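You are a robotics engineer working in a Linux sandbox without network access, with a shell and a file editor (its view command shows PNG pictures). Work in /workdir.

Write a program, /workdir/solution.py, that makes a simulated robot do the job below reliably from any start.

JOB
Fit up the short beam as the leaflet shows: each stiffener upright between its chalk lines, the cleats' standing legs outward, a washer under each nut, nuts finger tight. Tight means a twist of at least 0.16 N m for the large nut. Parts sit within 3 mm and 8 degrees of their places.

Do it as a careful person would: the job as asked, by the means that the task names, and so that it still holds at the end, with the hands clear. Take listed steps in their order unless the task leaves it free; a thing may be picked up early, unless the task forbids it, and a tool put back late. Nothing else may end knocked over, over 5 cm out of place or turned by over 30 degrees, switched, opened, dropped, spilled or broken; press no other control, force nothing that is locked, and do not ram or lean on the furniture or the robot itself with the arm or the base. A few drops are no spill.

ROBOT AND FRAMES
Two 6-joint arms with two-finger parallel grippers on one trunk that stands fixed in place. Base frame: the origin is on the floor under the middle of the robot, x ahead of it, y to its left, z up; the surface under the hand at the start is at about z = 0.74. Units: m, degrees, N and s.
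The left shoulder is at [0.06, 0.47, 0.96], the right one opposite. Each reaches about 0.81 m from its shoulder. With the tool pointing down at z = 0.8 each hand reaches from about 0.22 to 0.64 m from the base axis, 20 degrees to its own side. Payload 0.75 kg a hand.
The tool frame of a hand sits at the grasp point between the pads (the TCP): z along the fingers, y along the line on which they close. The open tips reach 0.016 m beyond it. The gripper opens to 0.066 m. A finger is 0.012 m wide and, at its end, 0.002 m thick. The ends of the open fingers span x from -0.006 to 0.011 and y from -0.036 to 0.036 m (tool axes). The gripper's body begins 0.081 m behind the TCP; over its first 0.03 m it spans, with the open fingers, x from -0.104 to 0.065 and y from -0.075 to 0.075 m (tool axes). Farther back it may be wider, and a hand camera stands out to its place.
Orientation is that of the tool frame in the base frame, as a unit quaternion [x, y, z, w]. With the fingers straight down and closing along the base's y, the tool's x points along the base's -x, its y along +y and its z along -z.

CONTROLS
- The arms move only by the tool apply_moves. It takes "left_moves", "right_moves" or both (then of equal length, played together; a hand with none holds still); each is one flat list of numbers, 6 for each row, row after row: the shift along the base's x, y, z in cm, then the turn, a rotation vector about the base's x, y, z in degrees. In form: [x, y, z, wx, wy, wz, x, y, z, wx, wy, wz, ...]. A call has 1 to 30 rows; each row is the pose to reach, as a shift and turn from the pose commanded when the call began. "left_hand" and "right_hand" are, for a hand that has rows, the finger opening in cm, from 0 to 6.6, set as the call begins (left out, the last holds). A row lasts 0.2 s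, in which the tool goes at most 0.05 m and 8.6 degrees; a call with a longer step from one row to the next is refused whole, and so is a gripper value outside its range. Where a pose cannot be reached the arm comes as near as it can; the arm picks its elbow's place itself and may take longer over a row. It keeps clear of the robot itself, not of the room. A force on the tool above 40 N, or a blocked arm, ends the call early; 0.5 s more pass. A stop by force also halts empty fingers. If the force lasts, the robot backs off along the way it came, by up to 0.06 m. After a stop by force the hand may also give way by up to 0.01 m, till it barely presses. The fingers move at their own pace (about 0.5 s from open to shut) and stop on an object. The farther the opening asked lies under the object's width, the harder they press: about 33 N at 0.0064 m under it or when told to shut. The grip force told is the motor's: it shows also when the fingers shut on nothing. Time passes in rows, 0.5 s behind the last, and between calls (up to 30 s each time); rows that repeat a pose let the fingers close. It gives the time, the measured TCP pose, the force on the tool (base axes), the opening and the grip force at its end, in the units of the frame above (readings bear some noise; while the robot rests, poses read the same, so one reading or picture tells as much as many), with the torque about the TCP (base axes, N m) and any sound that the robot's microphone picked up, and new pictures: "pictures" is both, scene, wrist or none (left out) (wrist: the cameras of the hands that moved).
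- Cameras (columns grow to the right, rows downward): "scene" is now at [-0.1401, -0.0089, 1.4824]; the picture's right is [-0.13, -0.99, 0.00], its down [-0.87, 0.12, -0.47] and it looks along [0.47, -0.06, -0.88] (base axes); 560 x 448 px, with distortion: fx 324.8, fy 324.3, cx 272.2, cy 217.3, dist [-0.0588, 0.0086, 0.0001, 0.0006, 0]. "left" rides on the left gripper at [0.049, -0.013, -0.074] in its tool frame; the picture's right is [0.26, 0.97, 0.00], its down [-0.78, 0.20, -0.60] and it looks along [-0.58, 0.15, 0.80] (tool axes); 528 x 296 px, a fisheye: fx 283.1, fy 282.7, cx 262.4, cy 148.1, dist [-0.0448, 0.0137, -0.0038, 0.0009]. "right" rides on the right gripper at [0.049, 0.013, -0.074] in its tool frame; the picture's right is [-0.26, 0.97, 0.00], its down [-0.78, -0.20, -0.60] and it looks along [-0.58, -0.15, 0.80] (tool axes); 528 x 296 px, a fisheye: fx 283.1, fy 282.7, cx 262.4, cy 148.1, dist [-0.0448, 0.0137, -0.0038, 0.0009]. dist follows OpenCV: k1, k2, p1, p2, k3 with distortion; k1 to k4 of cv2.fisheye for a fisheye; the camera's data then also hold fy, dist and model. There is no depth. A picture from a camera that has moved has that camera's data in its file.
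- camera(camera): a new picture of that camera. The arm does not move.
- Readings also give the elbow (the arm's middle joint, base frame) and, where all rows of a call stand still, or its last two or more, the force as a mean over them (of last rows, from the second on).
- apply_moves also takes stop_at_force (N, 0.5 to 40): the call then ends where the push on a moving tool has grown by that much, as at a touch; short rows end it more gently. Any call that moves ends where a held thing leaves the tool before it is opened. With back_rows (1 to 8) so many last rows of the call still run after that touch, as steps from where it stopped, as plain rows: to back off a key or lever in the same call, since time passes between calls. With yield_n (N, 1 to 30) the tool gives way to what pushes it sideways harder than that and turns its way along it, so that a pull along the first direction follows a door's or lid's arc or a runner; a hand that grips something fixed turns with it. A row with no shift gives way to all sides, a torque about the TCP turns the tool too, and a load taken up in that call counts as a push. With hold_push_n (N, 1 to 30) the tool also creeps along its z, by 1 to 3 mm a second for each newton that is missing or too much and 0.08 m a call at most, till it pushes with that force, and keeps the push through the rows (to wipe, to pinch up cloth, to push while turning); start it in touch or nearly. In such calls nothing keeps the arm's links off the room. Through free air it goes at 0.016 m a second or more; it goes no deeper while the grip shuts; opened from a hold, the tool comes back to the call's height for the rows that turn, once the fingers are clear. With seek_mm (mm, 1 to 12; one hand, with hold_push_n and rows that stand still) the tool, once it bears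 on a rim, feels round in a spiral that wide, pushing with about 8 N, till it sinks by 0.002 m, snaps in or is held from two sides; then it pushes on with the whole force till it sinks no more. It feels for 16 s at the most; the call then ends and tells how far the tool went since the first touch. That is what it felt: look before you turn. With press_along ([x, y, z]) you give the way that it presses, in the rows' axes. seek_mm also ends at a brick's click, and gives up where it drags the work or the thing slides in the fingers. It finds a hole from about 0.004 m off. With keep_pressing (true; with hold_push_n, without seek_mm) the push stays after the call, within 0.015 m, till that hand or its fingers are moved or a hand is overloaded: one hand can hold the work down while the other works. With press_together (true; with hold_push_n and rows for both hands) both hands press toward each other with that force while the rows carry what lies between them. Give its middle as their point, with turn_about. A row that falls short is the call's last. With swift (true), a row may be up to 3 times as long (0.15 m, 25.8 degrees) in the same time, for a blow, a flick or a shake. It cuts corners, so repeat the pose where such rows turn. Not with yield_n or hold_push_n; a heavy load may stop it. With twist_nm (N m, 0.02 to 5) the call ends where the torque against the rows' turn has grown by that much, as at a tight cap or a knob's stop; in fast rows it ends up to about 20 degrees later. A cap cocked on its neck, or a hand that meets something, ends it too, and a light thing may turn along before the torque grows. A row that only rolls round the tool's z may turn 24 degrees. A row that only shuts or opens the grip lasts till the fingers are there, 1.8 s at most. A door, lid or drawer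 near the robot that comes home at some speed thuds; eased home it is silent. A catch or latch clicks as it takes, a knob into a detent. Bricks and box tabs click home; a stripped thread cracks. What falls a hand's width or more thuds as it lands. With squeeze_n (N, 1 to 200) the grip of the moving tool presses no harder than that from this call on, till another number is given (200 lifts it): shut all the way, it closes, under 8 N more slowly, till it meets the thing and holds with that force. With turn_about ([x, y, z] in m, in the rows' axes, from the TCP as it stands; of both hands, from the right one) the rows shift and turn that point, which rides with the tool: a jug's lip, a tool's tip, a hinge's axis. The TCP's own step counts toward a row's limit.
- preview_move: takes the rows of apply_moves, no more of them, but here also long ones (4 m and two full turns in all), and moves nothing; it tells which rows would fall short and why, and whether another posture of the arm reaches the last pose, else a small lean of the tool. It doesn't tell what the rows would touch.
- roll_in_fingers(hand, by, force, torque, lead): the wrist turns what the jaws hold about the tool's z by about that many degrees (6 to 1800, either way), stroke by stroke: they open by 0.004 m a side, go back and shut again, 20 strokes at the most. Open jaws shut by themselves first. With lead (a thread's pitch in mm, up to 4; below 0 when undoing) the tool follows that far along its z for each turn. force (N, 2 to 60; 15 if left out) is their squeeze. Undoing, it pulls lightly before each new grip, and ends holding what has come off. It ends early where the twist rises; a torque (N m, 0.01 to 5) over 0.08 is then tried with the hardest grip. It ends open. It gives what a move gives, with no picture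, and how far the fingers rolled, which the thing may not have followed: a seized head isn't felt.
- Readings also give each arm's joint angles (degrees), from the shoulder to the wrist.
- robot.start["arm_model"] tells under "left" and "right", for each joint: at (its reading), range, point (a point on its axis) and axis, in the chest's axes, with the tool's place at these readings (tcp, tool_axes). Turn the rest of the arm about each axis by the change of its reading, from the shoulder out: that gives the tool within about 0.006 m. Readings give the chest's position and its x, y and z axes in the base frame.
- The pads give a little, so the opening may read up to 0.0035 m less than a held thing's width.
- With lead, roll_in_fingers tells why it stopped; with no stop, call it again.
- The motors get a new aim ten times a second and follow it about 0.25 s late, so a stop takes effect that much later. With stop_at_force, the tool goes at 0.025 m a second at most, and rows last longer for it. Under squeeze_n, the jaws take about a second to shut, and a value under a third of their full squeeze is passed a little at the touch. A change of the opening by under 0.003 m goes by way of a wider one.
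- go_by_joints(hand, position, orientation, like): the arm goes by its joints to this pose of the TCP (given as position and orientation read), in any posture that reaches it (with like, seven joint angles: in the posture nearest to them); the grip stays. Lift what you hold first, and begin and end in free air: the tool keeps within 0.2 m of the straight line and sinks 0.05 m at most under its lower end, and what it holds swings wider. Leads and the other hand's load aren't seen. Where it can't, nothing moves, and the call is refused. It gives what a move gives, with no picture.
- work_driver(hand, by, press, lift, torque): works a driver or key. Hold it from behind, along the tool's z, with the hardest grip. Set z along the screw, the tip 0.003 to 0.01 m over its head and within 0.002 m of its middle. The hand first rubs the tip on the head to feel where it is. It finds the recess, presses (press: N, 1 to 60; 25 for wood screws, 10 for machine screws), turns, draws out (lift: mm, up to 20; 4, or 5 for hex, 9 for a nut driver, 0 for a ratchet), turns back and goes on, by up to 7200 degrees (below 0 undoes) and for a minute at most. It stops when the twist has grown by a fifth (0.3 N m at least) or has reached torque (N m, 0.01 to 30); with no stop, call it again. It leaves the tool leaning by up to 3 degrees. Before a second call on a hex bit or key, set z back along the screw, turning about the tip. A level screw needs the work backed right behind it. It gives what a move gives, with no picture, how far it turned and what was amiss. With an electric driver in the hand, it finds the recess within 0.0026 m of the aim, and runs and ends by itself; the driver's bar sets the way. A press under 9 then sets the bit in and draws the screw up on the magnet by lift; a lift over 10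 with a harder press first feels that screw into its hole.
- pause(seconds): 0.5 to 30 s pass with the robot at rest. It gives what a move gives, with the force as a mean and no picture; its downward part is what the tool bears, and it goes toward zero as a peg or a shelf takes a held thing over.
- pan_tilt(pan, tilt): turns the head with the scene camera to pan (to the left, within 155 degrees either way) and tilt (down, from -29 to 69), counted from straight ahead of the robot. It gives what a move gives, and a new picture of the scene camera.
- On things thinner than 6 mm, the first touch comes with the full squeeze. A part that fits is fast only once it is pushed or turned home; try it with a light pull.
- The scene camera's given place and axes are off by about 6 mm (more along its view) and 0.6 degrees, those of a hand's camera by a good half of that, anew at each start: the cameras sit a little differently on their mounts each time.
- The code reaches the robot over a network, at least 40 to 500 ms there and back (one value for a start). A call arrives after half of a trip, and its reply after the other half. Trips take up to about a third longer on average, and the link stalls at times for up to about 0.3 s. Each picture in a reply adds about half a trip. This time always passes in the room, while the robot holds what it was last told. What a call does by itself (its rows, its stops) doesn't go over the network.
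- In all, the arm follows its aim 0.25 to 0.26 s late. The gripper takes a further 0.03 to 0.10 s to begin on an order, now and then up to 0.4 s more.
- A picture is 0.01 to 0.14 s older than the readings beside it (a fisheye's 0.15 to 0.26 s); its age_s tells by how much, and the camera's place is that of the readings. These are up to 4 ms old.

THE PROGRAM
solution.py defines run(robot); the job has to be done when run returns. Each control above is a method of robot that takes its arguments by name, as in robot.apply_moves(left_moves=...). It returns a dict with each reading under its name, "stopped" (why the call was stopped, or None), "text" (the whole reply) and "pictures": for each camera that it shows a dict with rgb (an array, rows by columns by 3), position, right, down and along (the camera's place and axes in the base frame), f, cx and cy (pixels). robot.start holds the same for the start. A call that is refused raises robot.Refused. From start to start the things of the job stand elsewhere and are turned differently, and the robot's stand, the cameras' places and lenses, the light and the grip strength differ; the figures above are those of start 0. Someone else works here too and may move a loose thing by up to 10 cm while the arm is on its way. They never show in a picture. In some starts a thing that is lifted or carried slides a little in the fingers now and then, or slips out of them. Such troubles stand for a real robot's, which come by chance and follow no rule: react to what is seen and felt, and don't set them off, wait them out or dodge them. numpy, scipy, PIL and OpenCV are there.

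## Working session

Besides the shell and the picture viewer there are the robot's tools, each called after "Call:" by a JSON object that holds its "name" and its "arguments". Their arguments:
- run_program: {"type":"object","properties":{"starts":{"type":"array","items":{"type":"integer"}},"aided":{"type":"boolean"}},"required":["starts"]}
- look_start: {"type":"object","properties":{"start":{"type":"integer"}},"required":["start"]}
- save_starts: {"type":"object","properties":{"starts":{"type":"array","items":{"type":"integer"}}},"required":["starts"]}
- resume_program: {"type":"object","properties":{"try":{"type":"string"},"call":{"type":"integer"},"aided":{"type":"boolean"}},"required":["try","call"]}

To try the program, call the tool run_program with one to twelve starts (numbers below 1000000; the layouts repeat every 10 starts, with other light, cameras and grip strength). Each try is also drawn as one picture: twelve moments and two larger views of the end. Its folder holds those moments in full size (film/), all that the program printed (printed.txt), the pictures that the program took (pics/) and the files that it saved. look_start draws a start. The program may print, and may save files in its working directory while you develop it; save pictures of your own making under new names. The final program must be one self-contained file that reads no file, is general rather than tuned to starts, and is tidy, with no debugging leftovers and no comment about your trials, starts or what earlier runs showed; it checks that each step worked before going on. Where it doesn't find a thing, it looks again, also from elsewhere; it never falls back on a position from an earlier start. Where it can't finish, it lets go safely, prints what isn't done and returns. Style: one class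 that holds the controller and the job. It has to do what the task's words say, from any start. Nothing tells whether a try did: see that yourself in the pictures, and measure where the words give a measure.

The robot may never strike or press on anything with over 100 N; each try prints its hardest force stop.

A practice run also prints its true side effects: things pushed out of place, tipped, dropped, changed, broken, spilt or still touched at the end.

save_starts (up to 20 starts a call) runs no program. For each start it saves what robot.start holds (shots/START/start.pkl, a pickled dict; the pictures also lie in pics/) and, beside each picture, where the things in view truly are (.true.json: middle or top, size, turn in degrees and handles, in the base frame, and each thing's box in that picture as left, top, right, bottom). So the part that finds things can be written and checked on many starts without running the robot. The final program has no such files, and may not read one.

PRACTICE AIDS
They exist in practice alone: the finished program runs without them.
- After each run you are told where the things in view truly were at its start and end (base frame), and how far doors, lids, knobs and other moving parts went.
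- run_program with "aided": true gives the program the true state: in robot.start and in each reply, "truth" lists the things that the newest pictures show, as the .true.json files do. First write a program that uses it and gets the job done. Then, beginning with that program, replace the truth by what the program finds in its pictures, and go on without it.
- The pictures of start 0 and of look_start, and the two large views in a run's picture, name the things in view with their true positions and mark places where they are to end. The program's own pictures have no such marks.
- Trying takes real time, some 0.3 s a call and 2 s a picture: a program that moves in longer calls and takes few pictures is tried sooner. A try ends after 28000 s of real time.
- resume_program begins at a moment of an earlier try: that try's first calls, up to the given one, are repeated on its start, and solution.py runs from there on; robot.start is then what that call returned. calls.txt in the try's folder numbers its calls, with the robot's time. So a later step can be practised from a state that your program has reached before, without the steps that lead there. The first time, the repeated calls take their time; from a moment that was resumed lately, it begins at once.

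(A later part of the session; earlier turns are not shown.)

```bash
cd /workdir && ls runs/009_start33 && wc -l src/*.py main.py tail.py && tail -60 runs/009_start33/dev.txt | cut -c1-250
```

```text
calls.txt
dev.txt
film
film.png
log.pkl
looks.pkl
ov
pics
printed.txt
solution.py
states.pkl
   212 src/a_base.py
   288 src/b_shapes.py
   309 src/c_vision.py
   268 src/d_control.py
   154 src/e_find.py
   174 src/f_plan.py
   154 src/g_handle.py
    92 src/h_nuts.py
    99 src/i_job.py
  1750 main.py
    94 tail.py
  3594 total
198/598s  see False s0.89 q0.77 n57 [-138.4  -38.6  -11.7] y-20 moved [0. 0. 0.] beam s0.86 q0.67 n178 true [0.308, -0.089] z0.74 y-19 t0
198/598s notice nut 1
198/598s PLAN nut [-138.4  -38.5  -11.7] y-20 -> 0 seat left c0.3 t20 h-51>71 0s
199/603s  see False s0.89 q0.77 n57 [-138.4  -38.5  -11.7] y-20 moved [0. 0. 0.] beam s0.86 q0.69 n179 true [0.308, -0.089] z0.74 y-19 t0
199/603s notice nut 1
199/603s PLAN nut [-138.4  -38.6  -11.7] y-20 -> 0 seat left c0.3 t20 h-50>71 0s
200/609s  see False s0.88 q0.76 n57 [-138.4  -38.6  -11.7] y-20 moved [0. 0. 0.] beam s0.86 q0.68 n180 true [0.308, -0.089] z0.74 y-19 t0
200/609s notice nut 1
200/609s PLAN nut [-138.5  -38.5  -11.7] y-20 -> 0 seat left c0.3 t20 h-50>71 0s
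201/614s  see False s0.86 q0.74 n57 [-138.5  -38.5  -11.7] y-20 moved [0. 0. 0.] beam s0.86 q0.67 n177 true [0.308, -0.089] z0.74 y-19 t0
201/614s notice nut 1
201/614s PLAN nut [-138.3  -38.7  -11.7] y-20 -> 0 seat left c0.3 t20 h-50>71 0s
202/620s  see False s0.88 q0.76 n57 [-138.3  -38.7  -11.7] y-20 moved [0. 0. 0.] beam s0.85 q0.67 n180 true [0.308, -0.089] z0.74 y-19 t0
202/620s notice nut 1
202/620s PLAN nut [-138.3  -38.7  -11.7] y-20 -> 0 seat left c0.3 t20 h-50>71 0s
203/625s  see False s0.90 q0.76 n56 [-138.3  -38.7  -11.7] y-20 moved [0. 0. 0.] beam s0.86 q0.67 n179 true [0.308, -0.089] z0.74 y-19 t0
203/625s notice nut 1
203/625s PLAN nut [-138.4  -38.6  -11.7] y-20 -> 0 seat left c0.3 t20 h-50>71 0s
204/630s  see False s0.90 q0.75 n57 [-138.4  -38.6  -11.7] y-20 moved [0. 0. 0.] beam s0.87 q0.68 n180 true [0.308, -0.089] z0.74 y-19 t0
204/630s notice nut 1
204/630s PLAN nut [-138.4  -38.5  -11.7] y-20 -> 0 seat left c0.3 t20 h-50>71 0s
205/636s  see False s0.88 q0.75 n57 [-138.4  -38.5  -11.7] y-20 moved [0. 0. 0.] beam s0.86 q0.68 n180 true [0.308, -0.089] z0.74 y-19 t0
205/636s notice nut 1
205/636s PLAN nut [-138.5  -38.6  -11.7] y-20 -> 0 seat left c0.3 t20 h-50>71 0s
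206/641s  see False s0.87 q0.75 n57 [-138.5  -38.6  -11.7] y-20 moved [0. 0. 0.] beam s0.84 q0.68 n182 true [0.308, -0.089] z0.74 y-19 t0
206/641s notice nut 1
206/641s PLAN nut [-138.4  -38.5  -11.7] y-20 -> 0 seat left c0.3 t20 h-50>71 0s
207/646s  see False s0.88 q0.76 n57 [-138.4  -38.5  -11.7] y-20 moved [0. 0. 0.] beam s0.84 q0.67 n177 true [0.308, -0.089] z0.74 y-19 t0
207/646s notice nut 1
207/646s PLAN nut [-138.3  -38.6  -11.7] y-20 -> 0 seat left c0.3 t20 h-50>71 0s
208/652s  see False s0.89 q0.76 n55 [-138.3  -38.6  -11.7] y-20 moved [0. 0. 0.] beam s0.86 q0.68 n183 true [0.308, -0.089] z0.74 y-19 t0
208/652s notice nut 1
208/652s PLAN nut [-138.4  -38.4  -11.7] y-20 -> 0 seat left c0.3 t20 h-50>71 0s
209/658s  see False s0.89 q0.76 n57 [-138.4  -38.4  -11.7] y-20 moved [0. 0. 0.] beam s0.86 q0.67 n177 true [0.308, -0.089] z0.74 y-19 t0
209/658s notice nut 1
209/658s PLAN nut [-138.4  -38.5  -11.7] y-20 -> 0 seat left c0.3 t20 h-51>71 0s
210/663s  see False s0.86 q0.75 n57 [-138.4  -38.5  -11.7] y-20 moved [0. 0. 0.] beam s0.85 q0.68 n180 true [0.308, -0.089] z0.74 y-19 t0
210/663s notice nut 1
210/663s PLAN nut [-138.3  -38.6  -11.7] y-20 -> 0 seat left c0.3 t20 h-50>71 0s
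211/668s  see False s0.87 q0.76 n57 [-138.3  -38.6  -11.7] y-20 moved [0. 0. 0.] beam s0.89 q0.69 n180 true [0.308, -0.089] z0.74 y-19 t0
211/668s notice nut 1
211/668s PLAN nut [-138.3  -38.4  -11.7] y-20 -> 0 seat left c0.3 t20 h-50>71 0s
212/673s  see False s0.87 q0.76 n57 [-138.3  -38.4  -11.7] y-20 moved [0. 0. 0.] beam s0.85 q0.68 n178 true [0.308, -0.089] z0.74 y-19 t0
212/673s notice nut 1
212/673s PLAN nut [-138.4  -38.7  -11.7] y-20 -> 0 seat left c0.3 t20 h-50>71 0s
213/678s  see False s0.88 q0.76 n57 [-138.4  -38.7  -11.7] y-20 moved [0. 0. 0.] beam s0.86 q0.68 n177 true [0.308, -0.089] z0.74 y-19 t0
213/678s notice nut 1
213/678s PLAN nut [-138.5  -38.5  -11.7] y-20 -> 0 seat left c0.3 t20 h-51>71 0s
214/683s  see False s0.87 q0.75 n57 [-138.5  -38.5  -11.7] y-20 moved [0. 0. 0.] beam s0.87 q0.67 n178 true [0.308, -0.089] z0.74 y-19 t0
214/683s notice nut 1
214/683s PLAN nut [-138.3  -38.4  -11.7] y-20 -> 0 seat left c0.3 t20 h-50>71 0s
215/688s  see False s0.88 q0.75 n56 [-138.3  -38.4  -11.7] y-20 moved [0. 0. 0.] beam s0.86 q0.68 n184 true [0.308, -0.089] z0.74 y-19 t0
215/688s notice nut 1
215/688s PLAN nut [-138.5  -38.6  -11.7] y-20 -> 0 seat left c0.3 t20 h-50>71 0s
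216/693s  see False s0.87 q0.74 n57 [-138.5  -38.6  -11.7] y-20 moved [0. 0. 0.] beam s0.85 q0.66 n177 true [0.308, -0.089] z0.74 y-19 t0
216/693s notice nut 1
216/693s PLAN nut [-138.5  -38.4  -11.7] y-20 -> 0 seat left c0.3 t20 h-50>71 0s
217/699s  see False s0.88 q0.78 n57 [-138.5  -38.4  -11.7] y-20 moved [0. 0. 0.] beam s0.89 q0.69 n177 true [0.308, -0.089] z0.74 y-19 t0
217/699s notice nut 1
218/707s END {'stiffener': [], 'cleat': [], 'washer': [], 'nut': [0, 1, 2, 3]}
```

```bash
cd /workdir && cat src/a_base.py src/b_shapes.py
```

```text
"""Fits up the short beam: stiffeners, cleats, washers and nuts, in the leaflet's order."""

from functools import lru_cache
from itertools import product
from types import SimpleNamespace

import cv2
import numpy as np
from scipy.optimize import linear_sum_assignment
from scipy.spatial import ConvexHull
from scipy.spatial.transform import Rotation

SIDE = {"left": 1, "right": -1}
UP = np.array([0.0, 0.0, 1.0])
DEG = np.pi / 180


# ---------------------------------------------------------------- poses (4 x 4 matrices)

def rot_x(a):
    c, s = np.cos(a), np.sin(a)
    return np.array([[1, 0, 0], [0, c, -s], [0, s, c]])


def rot_y(a):
    c, s = np.cos(a), np.sin(a)
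    return np.array([[c, 0, s], [0, 1, 0], [-s, 0, c]])


def rot_z(a):
    c, s = np.cos(a), np.sin(a)
    return np.array([[c, -s, 0], [s, c, 0], [0, 0, 1]])


def frame(point=(0, 0, 0), axes=np.eye(3)):
    pose = np.eye(4)
    pose[:3, :3], pose[:3, 3] = axes, point
    return pose


def level(point, yaw=0.0):
    return frame(point, rot_z(yaw))


def pointing(point, heading=0.0, tilt=0.0, roll=0.0):
    """A tool pose with the fingers down, their tips swung toward the heading by the tilt."""
    return frame(point, rot_z(heading) @ rot_x(roll) @ rot_y(np.pi - tilt))


def inverse(pose):
    return frame(-pose[:3, :3].T @ pose[:3, 3], pose[:3, :3].T)


def carry(pose, points):
    return np.asarray(points, float) @ pose[:3, :3].T + pose[:3, 3]


def shifted(pose, shift):
    return frame(pose[:3, 3] + shift, pose[:3, :3])


def turn_of(axes):
    return Rotation.from_matrix(axes).as_rotvec()


def twist(step):
    return frame(step[:3], Rotation.from_rotvec(step[3:]).as_matrix())


def untwist(pose):
    return np.r_[pose[:3, 3], turn_of(pose[:3, :3])]


def gap(start, end):
    """Shift and turn from one pose to another, in the axes in which both are given."""
    return np.r_[end[:3, 3] - start[:3, 3], turn_of(end[:3, :3] @ start[:3, :3].T)]


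def moved(pose, step):
    return frame(pose[:3, 3] + step[:3], Rotation.from_rotvec(step[3:]).as_matrix() @ pose[:3, :3])


def between(start, end, stride, turn=6 * DEG):
    """Poses on the straight way from start (left out) to end."""
    step = gap(start, end)
    count = int(max(np.linalg.norm(step[:3]) / stride, np.linalg.norm(step[3:]) / turn)) + 1
    return [moved(start, step * (i + 1) / count) for i in range(count)]


def adjoint(pose):
    axes = pose[:3, :3]
    return np.block([[axes, np.cross(pose[:3, 3], axes.T).T], [np.zeros((3, 3)), axes]])


def yaw_of(pose):
    return np.arctan2(pose[1, 0], pose[0, 0])


def heading_of(tool):
    return np.arctan2(-tool[0, 1], tool[1, 1])


def lean_of(pose):
    return np.arccos(np.clip(pose[2, 2], -1, 1))


def wrap(angle, period=2 * np.pi):
    return (angle + period / 2) % period - period / 2


def apart(a, b):
    """Level distance between two poses."""
    return np.linalg.norm(a[:2, 3] - b[:2, 3])


# ---------------------------------------------------------------- the arms

SHOULDER = {hand: np.array([0.06, 0.47 * side, 0.96]) for hand, side in SIDE.items()}
UPPER_ARM, FOREARM, WRIST_TO_TCP, REACH = np.array([0.05955, 0.0, 0.3]), 0.3, 0.1997, 0.602
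TOOL_AXES = np.array([[0.0, 0, 1], [0, 1, 0], [-1, 0, 0]])
MOUNT = {"left": twist(np.array([0.04887, -0.01327, -0.0738, -0.54311, -0.4185, 1.26417])),
         "right": twist(np.array([0.04887, 0.01327, -0.0738, -0.44648, -0.58197, 1.7599]))}


def chain(hand, q):
    """The tool's pose at these joint angles, with a point on each joint's axis and the axes."""
    waist = rot_z(q[0])
    upper = waist @ rot_y(q[1])
    fore = upper @ rot_y(q[2])
    pitch = fore @ rot_x(q[3]) @ rot_y(q[4])
    spin = pitch @ rot_x(q[5])
    shoulder = SHOULDER[hand]
    elbow = shoulder + upper @ UPPER_ARM
    wrist = elbow + fore[:, 0] * FOREARM
    tool = frame(wrist + spin[:, 0] * WRIST_TO_TCP, spin @ TOOL_AXES)
    points = np.array([shoulder, shoulder, elbow, wrist, wrist, wrist])
    axes = np.array([UP, waist[:, 1], waist[:, 1], fore[:, 0], pitch[:, 1], spin[:, 0]])
    return tool, points, axes


def forward(hand, q):
    return chain(hand, q)[0]


def jacobian(hand, q, about=None):
    tool, points, axes = chain(hand, q)
    return np.r_[np.cross(axes, (tool[:3, 3] if about is None else about) - points).T, axes.T]


def stretch(hand, tool):
    """Distance from the shoulder to the wrist."""
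    return np.linalg.norm(tool[:3, 3] - tool[:3, 2] * WRIST_TO_TCP - SHOULDER[hand])


def solve_joints(hand, tool):
    """Joint angles for a tool pose, elbow up; beyond reach, those of the stretched arm."""
    wrist = tool[:3, 3] - tool[:3, 2] * WRIST_TO_TCP - SHOULDER[hand]
    upper = np.linalg.norm(UPPER_ARM)
    span = min(np.linalg.norm(wrist), upper + FOREARM - 0.002)
    waist, rise = np.arctan2(wrist[1], wrist[0]), np.arctan2(wrist[2], np.hypot(*wrist[:2]))
    at_shoulder = np.arccos(np.clip((upper ** 2 + span ** 2 - FOREARM ** 2) / (2 * upper * span), -1, 1))
    at_wrist = np.arccos(np.clip((FOREARM ** 2 + span ** 2 - upper ** 2) / (2 * FOREARM * span), -1, 1))
    shoulder = np.arctan2(UPPER_ARM[2], UPPER_ARM[0]) - rise - at_shoulder
    rest = (rot_z(waist) @ rot_y(at_wrist - rise)).T @ tool[:3, :3] @ TOOL_AXES.T
    return np.array([waist, shoulder, at_wrist - rise - shoulder, np.arctan2(rest[1, 0], -rest[2, 0]),
                     np.arccos(np.clip(rest[0, 0], -1, 1)), np.arctan2(rest[0, 1], rest[0, 2])])


def read_pose(reply, hand):
    return frame(reply[hand + "_position"], Rotation.from_quat(reply[hand + "_orientation"]).as_matrix())


def read_joints(reply, hand):
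    """The motors' angles, sharpened with the finer reading of the tool's position."""
    angles, side = np.radians(reply[hand + "_joint angles"]), SIDE[hand]
    q = np.array([-side * angles[0], angles[1], angles[3] - np.pi / 2, -side * angles[4], angles[5],
                  -side * angles[6]])
    trust = np.r_[[1 / 0.00007] * 3, [1 / 0.0012] * 3]
    rows = jacobian(hand, q) * trust[:, None]
    miss = gap(forward(hand, q), read_pose(reply, hand)) * trust
    return q + np.linalg.solve(rows.T @ rows + np.eye(6) / 0.001 ** 2, rows.T @ miss)


def rest_band(hand, q, load):
    """How far each joint rests from its aim after turning forward (row 0) or backward (row 1)."""
    tool, points, axes = chain(hand, q)
    shoulder, elbow, wrist = points[1:4]
    masses = [(1, (shoulder + elbow) / 2, 0.8), (2, 0.55 * elbow + 0.45 * wrist, 0.35),
              (3, 0.1 * elbow + 0.9 * wrist, 0.4), (5, tool[:3, 3] - 0.125 * tool[:3, 2], 0.6)]
    own = sum(np.where(np.arange(6) <= last, (axes * np.cross(at - points, -9.81 * mass * UP)).sum(1), 0)
              for last, at, mass in masses)
    held = (axes * np.cross(tool[:3, 3] - points, -9.81 * load * UP)).sum(1)
    sag = np.array([0, 0.23, 0.13, 0, 0, 0]) * own + np.array([0, 0.23, 0.25, 0.5, 0.5, 0]) * held
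    friction = np.array([0.18, 0.65, 0.3, 0.2, 0.22, 0.24]) + np.array([0, 0.088, 0.07, 0, 0, 0]) * np.abs(own + held)
    return np.array([sag - friction, sag + friction]) * DEG


def to_polar(hand, tool):
    """A tool pose as the wrist's radius and bearing from the shoulder, height, heading from the bearing, tilt, roll."""
    x, y, _ = tool[:3, 3] - tool[:3, 2] * WRIST_TO_TCP - SHOULDER[hand]
    bearing, axes = np.arctan2(y, x), tool[:3, :3]
    return np.array([np.hypot(x, y), bearing, tool[2, 3], wrap(heading_of(tool) - bearing),
                     np.arctan2(-axes[2, 0], -axes[2, 2]), np.arcsin(axes[2, 1])])


def from_polar(hand, polar, reach=0.598):
    """The pose for these polar values, drawn in toward the shoulder where it is out of reach."""
    radius, bearing, height, heading, tilt, roll = polar
    tool = pointing((0, 0, height), bearing + heading, tilt, roll)
    wrist = tool[:3, 3] - tool[:3, 2] * WRIST_TO_TCP - SHOULDER[hand]
    radius = min(radius, np.sqrt(reach ** 2 - wrist[2] ** 2))
    return shifted(tool, (radius * rot_z(bearing)[:, 0] - wrist) * (1, 1, 0))


# ---------------------------------------------------------------- shapes of the things
# An edge is a table of samples: place (3), step to the next sample (3), is-a-bright-line, weight.
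# A solid is a convex body with its planes and corners. A post is a cylinder, whose outline depends on the view.

def line(a, b, step=0.003, bright=False, weight=1.0):
    a, b = np.array(a, float), np.array(b, float)
    count = max(2, round(np.linalg.norm(b - a) / step))
    places = a + np.outer((np.arange(count) + 0.5) / count, b - a)
    return np.c_[places, np.tile(np.r_[(b - a) / count, bright, weight], (count, 1))]


def path(corners, closed=False, **style):
    corners = list(corners) + [corners[0]] * closed
    return np.vstack([line(a, b, **style) for a, b in zip(corners, corners[1:])])


def ring(centre, radius, count=24, axes=(0, 1), weight=1.0):
    angle = (np.arange(count) + 0.5) * 2 * np.pi / count
    u, v = np.eye(3)[list(axes)]
    out = np.outer(np.cos(angle), u) + np.outer(np.sin(angle), v)
    ahead = np.outer(-np.sin(angle), u) + np.outer(np.cos(angle), v)
    return np.c_[np.array(centre) + radius * out, ahead * radius * 2 * np.pi / count, np.tile([0, weight], (count, 1))]


def solid(planes, corners):
    return SimpleNamespace(planes=planes, corners=corners, low=corners.min(0), high=corners.max(0))


def hull(corners):
    body = ConvexHull(np.array(corners, float))
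    distinct = np.unique(np.round(body.equations, 6), axis=0, return_index=True)[1]
    return solid(body.equations[distinct], body.points[body.vertices])


def box(low, high):
    return hull(list(product(*zip(low, high))))


def drum(x, y, radius, low, high):
    return hull([(x + radius * np.cos(a), y + radius * np.sin(a), z)
                 for a in np.arange(16) * np.pi / 8 for z in (low, high)])


def rectangle(half_x, half_y, z):
    return [(-half_x, -half_y, z), (half_x, -half_y, z), (half_x, half_y, z), (-half_x, half_y, z)]


def wire(body, step):
    """Points along the edges of a solid."""
    faces = ConvexHull(body.corners).simplices
    pairs = {tuple(sorted((face[i], face[i - 1]))) for face in faces for i in range(3)}
    return np.vstack([body.corners] + [line(*body.corners[list(pair)], step)[:, :3] for pair in sorted(pairs)])


def shape(edges=(), solids=(), posts=(), step=None):
    """With a step, the shape also gets points to test against the solids of others."""
    return SimpleNamespace(edges=np.vstack([np.zeros((0, 8)), *edges]), solids=list(solids), posts=list(posts),
                           points=np.vstack([wire(body, step) for body in solids]) if step else None)


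def placed(thing, pose):
    return [solid(body.planes @ inverse(pose), carry(pose, body.corners)) for body in thing.solids]


def depth_in(body, points):
    """How deep points lie in a solid; below zero outside."""
    return -(points @ body.planes[:, :3].T + body.planes[:, 3]).max(1)


def joined(thing, other, pose):
    """One shape of a thing and another that stands at this pose in its frame."""
    edges = np.c_[carry(pose, other.edges[:, :3]), other.edges[:, 3:6] @ pose[:3, :3].T, other.edges[:, 6:]]
    return shape([thing.edges, edges], thing.solids + placed(other, pose), thing.posts)


def clearance(thing, pose, solids, enough=0.012):
    points, back, least = carry(pose, thing.points), inverse(pose), enough
    low, high = points.min(0) - enough, points.max(0) + enough
    for body in solids:
        if (body.low < high).all() and (body.high > low).all():
            corners = carry(back, body.corners)
            near = points[((points > body.low - enough) & (points < body.high + enough)).all(1)]
            least = min(least, -depth_in(body, near).max(initial=-enough),
                        *(-depth_in(own, corners).max() for own in thing.solids))
    return least


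# The beam's frame lies under its middle, on the bearers, with y along it.
BENCH_Z, BEARER, FLANGE_TOP, WEB_TOP, STUD_TOP = 0.74, 0.012, 0.082, 0.0435, 0.0684
HALF_LENGTH, HALF_OUTER, HALF_INNER = 0.2, 0.08, 0.0726
STUD_X, STUD_Y, CHALK_Y = 0.028, 0.15, 0.045


def beam_shape():
    end, outer, inner, fillet = HALF_LENGTH, HALF_OUTER, HALF_INNER, 0.0053
    edges, posts = [], []
    solids = [box((-inner, -end, FLANGE_TOP - WEB_TOP), (inner, end, WEB_TOP))]
    for a in (-1, 1):
        solids += [box((a * inner, -end, 0), (a * outer, end, FLANGE_TOP)),
                   box((-0.1, a * 0.08, -BEARER), (0.1, a * 0.12, 0))]
        for x, z, weight in ((outer, FLANGE_TOP, 1), (inner, FLANGE_TOP, 1), (outer, 0, 0.5),
                             (inner, WEB_TOP + fillet, 0.5)):
            edges.append(line((a * x, -end, z), (a * x, end, z), 0.004, weight=weight))
        edges.append(line((-0.066, a * end, WEB_TOP), (0.066, a * end, WEB_TOP)))
        for b in (-1, 1):
            chalk, x, y = a * CHALK_Y + b * 0.0075, a * STUD_X, b * STUD_Y
            edges += [line((a * outer, b * end, 0), (a * outer, b * end, FLANGE_TOP)),
                      line((a * inner, b * end, WEB_TOP + fillet), (a * inner, b * end, FLANGE_TOP)),
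                      line((-0.06, chalk, WEB_TOP), (0.06, chalk, WEB_TOP), bright=True),
                      line((a * inner, chalk, FLANGE_TOP), (a * outer, chalk, FLANGE_TOP), bright=True),
                      path([(a * 0.083, b * 0.08, 0), (a * 0.1, b * 0.08, 0), (a * 0.1, b * 0.12, 0),
                            (a * 0.083, b * 0.12, 0)], weight=0.4),
                      ring((x, y, STUD_TOP), 0.00592, weight=2)]
            solids.append(drum(x, y, 0.008, WEB_TOP, STUD_TOP - 0.001))
            posts.append((np.array([x, y, WEB_TOP]), np.array([x, y, STUD_TOP - 0.002]), 0.008))
    return shape(edges, solids, posts)


# The frame of any other thing lies in the middle of its underside.
PLATE_HALF, PLATE_THICK, PLATE_TALL = 0.072, 0.008, 0.038
CLEAT_BACK, CLEAT_HALF, CLEAT_TALL, CLEAT_THICK, CLEAT_HOLE_X = 0.0375, 0.055, 0.05, 0.006, -0.0125
WASHER_RADIUS, WASHER_THICK = 0.015, 0.004
NUT_FLATS, NUT_TALL, PITCH = 0.024, 0.013, 0.002
SLOT_Z, PEG_Z, PEGS_X = 0.003, 0.016, (np.arange(4) - 1.5) * 0.054


def plate_shape(snipe=0.008):
    a, b, top = PLATE_HALF, PLATE_THICK / 2, PLATE_TALL
    profile = [(-a, top), (-a, snipe), (snipe - a, 0), (a - snipe, 0), (a, snipe), (a, top)]
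    edges = [path([(x, y, z) for x, z in profile], closed=True) for y in (-b, b)]
    edges += [line((x, -b, top), (x, b, top), 0.0015, weight=2) for x in (-a, a)]
    return shape(edges, [hull([(x, y, z) for x, z in profile for y in (-b, b)])], step=0.005)


def cleat_shape(bore=0.0089, hole_z=0.0314):
    """The standing leg is at the +x end."""
    back, half, tall, thick = CLEAT_BACK, CLEAT_HALF, CLEAT_TALL, CLEAT_THICK
    profile = [(-back, 0), (-back, thick), (back - thick, thick), (back - thick, tall), (back, tall), (back, 0)]
    edges = [path([(x, y, z) for x, z in profile], closed=True) for y in (-half, half)]
    edges += [line((x, -half, z), (x, half, z), weight=0.6 if z == 0 else 1) for x, z in profile]
    for y in (-STUD_X, STUD_X):
        edges.append(ring((CLEAT_HOLE_X, y, thick), bore, weight=2))
        edges += [ring((x, y, hole_z), bore, axes=(1, 2), weight=0.6) for x in (back - thick, back)]
    legs = [box((-back, -half, 0), (back, half, thick)), box((back - thick, -half, 0), (back, half, tall))]
    return shape(edges, legs, step=0.005)


def washer_shape(bore=0.0086):
    top = WASHER_THICK
    return shape([ring((0, 0, top), WASHER_RADIUS, 40), ring((0, 0, top), bore, 28),
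                  ring((0, 0, 0), WASHER_RADIUS, 40, weight=0.7)], [drum(0, 0, WASHER_RADIUS, 0, top)], step=0.02)


def nut_shape(bore=0.0075, bevel=0.0012):
    """A flat faces along x."""
    corners = [(NUT_FLATS / np.sqrt(3) * np.cos(a), NUT_FLATS / np.sqrt(3) * np.sin(a))
               for a in (np.arange(6) + 0.5) * np.pi / 3]
    low, high = bevel / 2, NUT_TALL - bevel / 2
    edges = [path([(x, y, z) for x, y in corners], closed=True, step=0.002) for z in (low, high)]
    edges += [line((x, y, low), (x, y, high), 0.002) for x, y in corners]
    edges.append(ring((0, 0, NUT_TALL), bore, weight=0.6))
    return shape(edges, [hull([(x, y, z) for x, y in corners for z in (low, high)])], step=0.007)


def lugs(start, end, half):
    return [path([(a * start, -half, 0.0013), (a * end, -half, 0.0013), (a * end, half, 0.0013),
                  (a * start, half, 0.0013)]) for a in (-1, 1)]


def holder_shape(long=0.0807, half=0.0152, top=0.012):
    edges = [path(rectangle(long, half, top), closed=True), *lugs(long, 0.0947, half)]
    edges += [line((-long, y, 0), (long, y, 0), weight=0.5) for y in (-half, half)]
    return shape(edges, [box((-long, -half, 0), (long, half, top)), box((-0.095, -half, 0), (0.095, half, 0.002))])


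def rack_shape(long=0.1, half=0.0165, top=0.004):
    edges = [path(rectangle(long, half, top), closed=True), *lugs(long, 0.1145, half)]
    edges += [ring((x, 0, PEG_Z + WASHER_THICK), 0.008, 12) for x in PEGS_X]
    posts = [drum(x, 0, 0.0115, top, PEG_Z) for x in PEGS_X]
    return shape(edges, [box((-0.115, -half, 0), (0.115, half, top))] + posts)


def leaflet_shape(half=0.2125, foot=-0.0893, head=0.06, top=0.266):
    """The sheet leans back toward +x."""
    sheet = [(foot, -half, 0), (head, -half, top), (head, half, top), (foot, half, 0)]
    return shape([path(sheet, closed=True, step=0.006)], [hull(sheet + [(0.1, -0.1, 0), (0.1, 0.1, 0)])])


SHAPES = {"beam": beam_shape(), "holder": holder_shape(), "rack": rack_shape(), "leaflet": leaflet_shape(),
          "stiffener": plate_shape(), "cleat": cleat_shape(), "washer": washer_shape(), "nut": nut_shape()}
SHAPES["full holder"] = joined(SHAPES["holder"], SHAPES["stiffener"], level((0, 0, SLOT_Z)))
PERIOD = {"beam": 180, "full holder": 180, "rack": 180, "leaflet": 360, "stiffener": 180, "cleat": 360, "washer": 10,
          "nut": 60}
TONE = {"nut": (0, 0.62), "full holder": (1.2, np.inf), "rack": (1.2, np.inf)}
PLATFORM = box((-0.3, -0.7, 0.7), (0.184, 0.7, 0.862))


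def part_kind(seats, width, opening, release, mass, tips, lead, entry, probe, hover):
    """Seats are in the beam's frame. The fingertips reach down to tips, and lead ahead of the middle when tilted.
    Coming down, the part first meets the beam at entry over its seat, and is surely in after a further probe."""
    return SimpleNamespace(**locals())


STUDS = [(a * STUD_X, b * STUD_Y) for b in (1, -1) for a in (1, -1)]
KINDS = {
    "stiffener": part_kind([level((0, a * CHALK_Y, WEB_TOP)) for a in (1, -1)], width=PLATE_THICK, opening=0.026,
                           release=0.02, mass=0.34, tips=0.014, lead=0.01, entry=FLANGE_TOP - WEB_TOP, probe=0.013, hover=0.05),
    "cleat": part_kind([level((0, a * (STUD_Y - CLEAT_HOLE_X), WEB_TOP), a * np.pi / 2) for a in (1, -1)],
                       width=CLEAT_THICK, opening=0.026, release=0.02, mass=0.6, tips=0.02, lead=0.012, entry=STUD_TOP - WEB_TOP,
                       probe=0.01, hover=0.048),
    "washer": part_kind([level((x, y, WEB_TOP + CLEAT_THICK)) for x, y in STUDS], width=2 * WASHER_RADIUS,
                        opening=0.04, release=0.034, mass=0.0, tips=-0.004, lead=0.008, entry=STUD_TOP - WEB_TOP - CLEAT_THICK,
                        probe=0.009, hover=0.035),
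    "nut": part_kind([level((x, y, WEB_TOP + CLEAT_THICK + WASHER_THICK)) for x, y in STUDS], width=NUT_FLATS,
                     opening=0.036, release=0.032, mass=0.0, tips=0.002, lead=0.007,
                     entry=STUD_TOP - WEB_TOP - CLEAT_THICK - WASHER_THICK, probe=0.003, hover=0.032)}


def grip_pose(kind, tilt, tips, along=0.0, turn=0):
    """The tool's pose in the frame of a part that it holds."""
    lean, heading = np.sin(tilt * DEG), (turn + 90 * (kind in ("cleat", "nut"))) * DEG
    middle = np.array([CLEAT_BACK - CLEAT_THICK / 2 if kind == "cleat" else 0, 0, tips + max(0.011 * lean, -0.006 * lean)])
    middle += along * rot_z(heading - wrap(turn * DEG, np.pi) * (kind == "cleat"))[:, 0]
    tool = pointing(middle, heading, tilt * DEG)
    return shifted(tool, rot_z(heading)[:, 0] * KINDS[kind].lead * lean - TIP * tool[:3, 2])


def grips_for(kind, on_bench=False, dragging=False):
    """The grips worth trying on a kind of part. One that only drags it may be off centre and askew."""
    facts, tilts = KINDS[kind], (0, 10, -10, 20, -20, 25, 30, 33, 36, 40, 43, 46, 50)
    offsets, turns = {"stiffener": ((0, -0.01, -0.02), (0,)), "cleat": ((0, -0.008), (0, 180))}.get(kind, ((0,), (0,)))
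    if kind == "washer" and on_bench:
        tilts = tilts[:4]
    elif dragging:
        tilts = (0, -15, 15, 25, 35, 45)
        offsets, turns = {"stiffener": ((0, -0.03, 0.03), (0,)), "nut": ((0, -0.003), (0, 15, 30, 45)),
                          "cleat": ((0, -0.025, 0.025, -0.042, 0.042), (0, 180, 25, -25, 155, 205))}[kind]
    grips = []
    for hand, tilt, along, turn in product(SIDE, tilts, offsets, turns):
        tips = 0.0005 if kind == "washer" and on_bench else facts.tips + 0.006 * (kind == "stiffener" and tilt > 42)
        cost = (tilt / 40) ** 2 + abs(along) * (15 if dragging else 60) + (turn % 180 > 0)
        grips.append(SimpleNamespace(hand=hand, cost=cost, pose=grip_pose(kind, tilt, tips, along, turn),
                                     opening=facts.opening + 0.012 * (kind == "cleat" and turn % 180 > 0)))
    return grips


# The hand in the tool frame; a finger's y counts outward from the jaw's face.
TIP = 0.016


def on_finger(points, side, opening):
    return np.array([(x, side * (opening / 2 + y), z) for x, y, z in points])


@lru_cache(maxsize=64)
def finger_shape(opening):
    """The fingers as the hand's camera sees them."""
    far_edge = [(-0.0009, 0.0001, 0.014), (-0.0103, 0.0027, -0.012), (-0.0204, 0.0055, -0.04)]
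    back_edge = [(0.01, 0.003, 0.014), (0.0125, 0.0087, 0.001), (0.0151, 0.0144, -0.012), (0.0184, 0.021, -0.028)]
    tip_edge = [(0.0104, 0, 0.0162), (-0.0001, -0.0001, 0.016)]
    window_edge = [(0.0037, 0.00185, -0.0026), (0.0115, 0.0061, -0.0435)]
    blade = tip_edge + far_edge + back_edge + [(0.0104, 0.002, TIP), (0, 0.002, TIP), (-0.0103, 0.0144, -0.012),
                                               (0.021, 0.0257, -0.04), (0.0204, 0.0055, -0.038),
                                               (-0.0204, 0.0257, -0.04)]
    heel = [(x, y, z) for x, z in ((0.021, -0.039), (0.031, -0.048), (0.033, -0.056), (0.028, -0.068),
                                   (-0.029, -0.068), (-0.0204, -0.039)) for y in (0.0055, 0.031)]
    edges, bodies = [], []
    for side in (-1, 1):
        edges += [path(on_finger(tip_edge, side, opening), step=0.0013, weight=2)]
        edges += [path(on_finger(points, side, opening), step=0.002) for points in (far_edge, back_edge, window_edge)]
        bodies += [wire(hull(on_finger(points, side, opening)), 0.005) for points in (blade, heel)]
    return shape(edges), bodies


@lru_cache(maxsize=64)
def hand_shape(hand, opening):
    """The room that the hand takes: fingers, rail, camera, housing and wrist."""
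    outline = ((-0.006, TIP, 0, 0.002), (0.011, TIP, 0, 0.002), (-0.022, -0.04, 0.004, 0.026),
               (0.032, -0.049, 0.005, 0.028), (-0.025, -0.08, 0.005, 0.03), (0.028, -0.08, 0.005, 0.03))
    finger = [(x, y, z) for x, z, *sides in outline for y in sides]
    camera = [(x, MOUNT[hand][1, 3] * 1.15 + y, z) for y in (-0.01, 0.01)
              for x, z in ((0.02, -0.085), (0.053, -0.071), (0.066, -0.082), (0.06, -0.097), (0.02, -0.105))]
    solids = [hull(on_finger(finger, side, opening)) for side in (-1, 1)]
    solids += [hull(camera), box((-0.024, -0.075, -0.11), (0.024, 0.075, -0.078)),
               box((-0.104, -0.035, -0.135), (-0.02, 0.035, -0.095)), box((-0.035, -0.035, -0.23), (0.035, 0.035, -0.1))]
    return shape(solids=solids, step=0.007)
```

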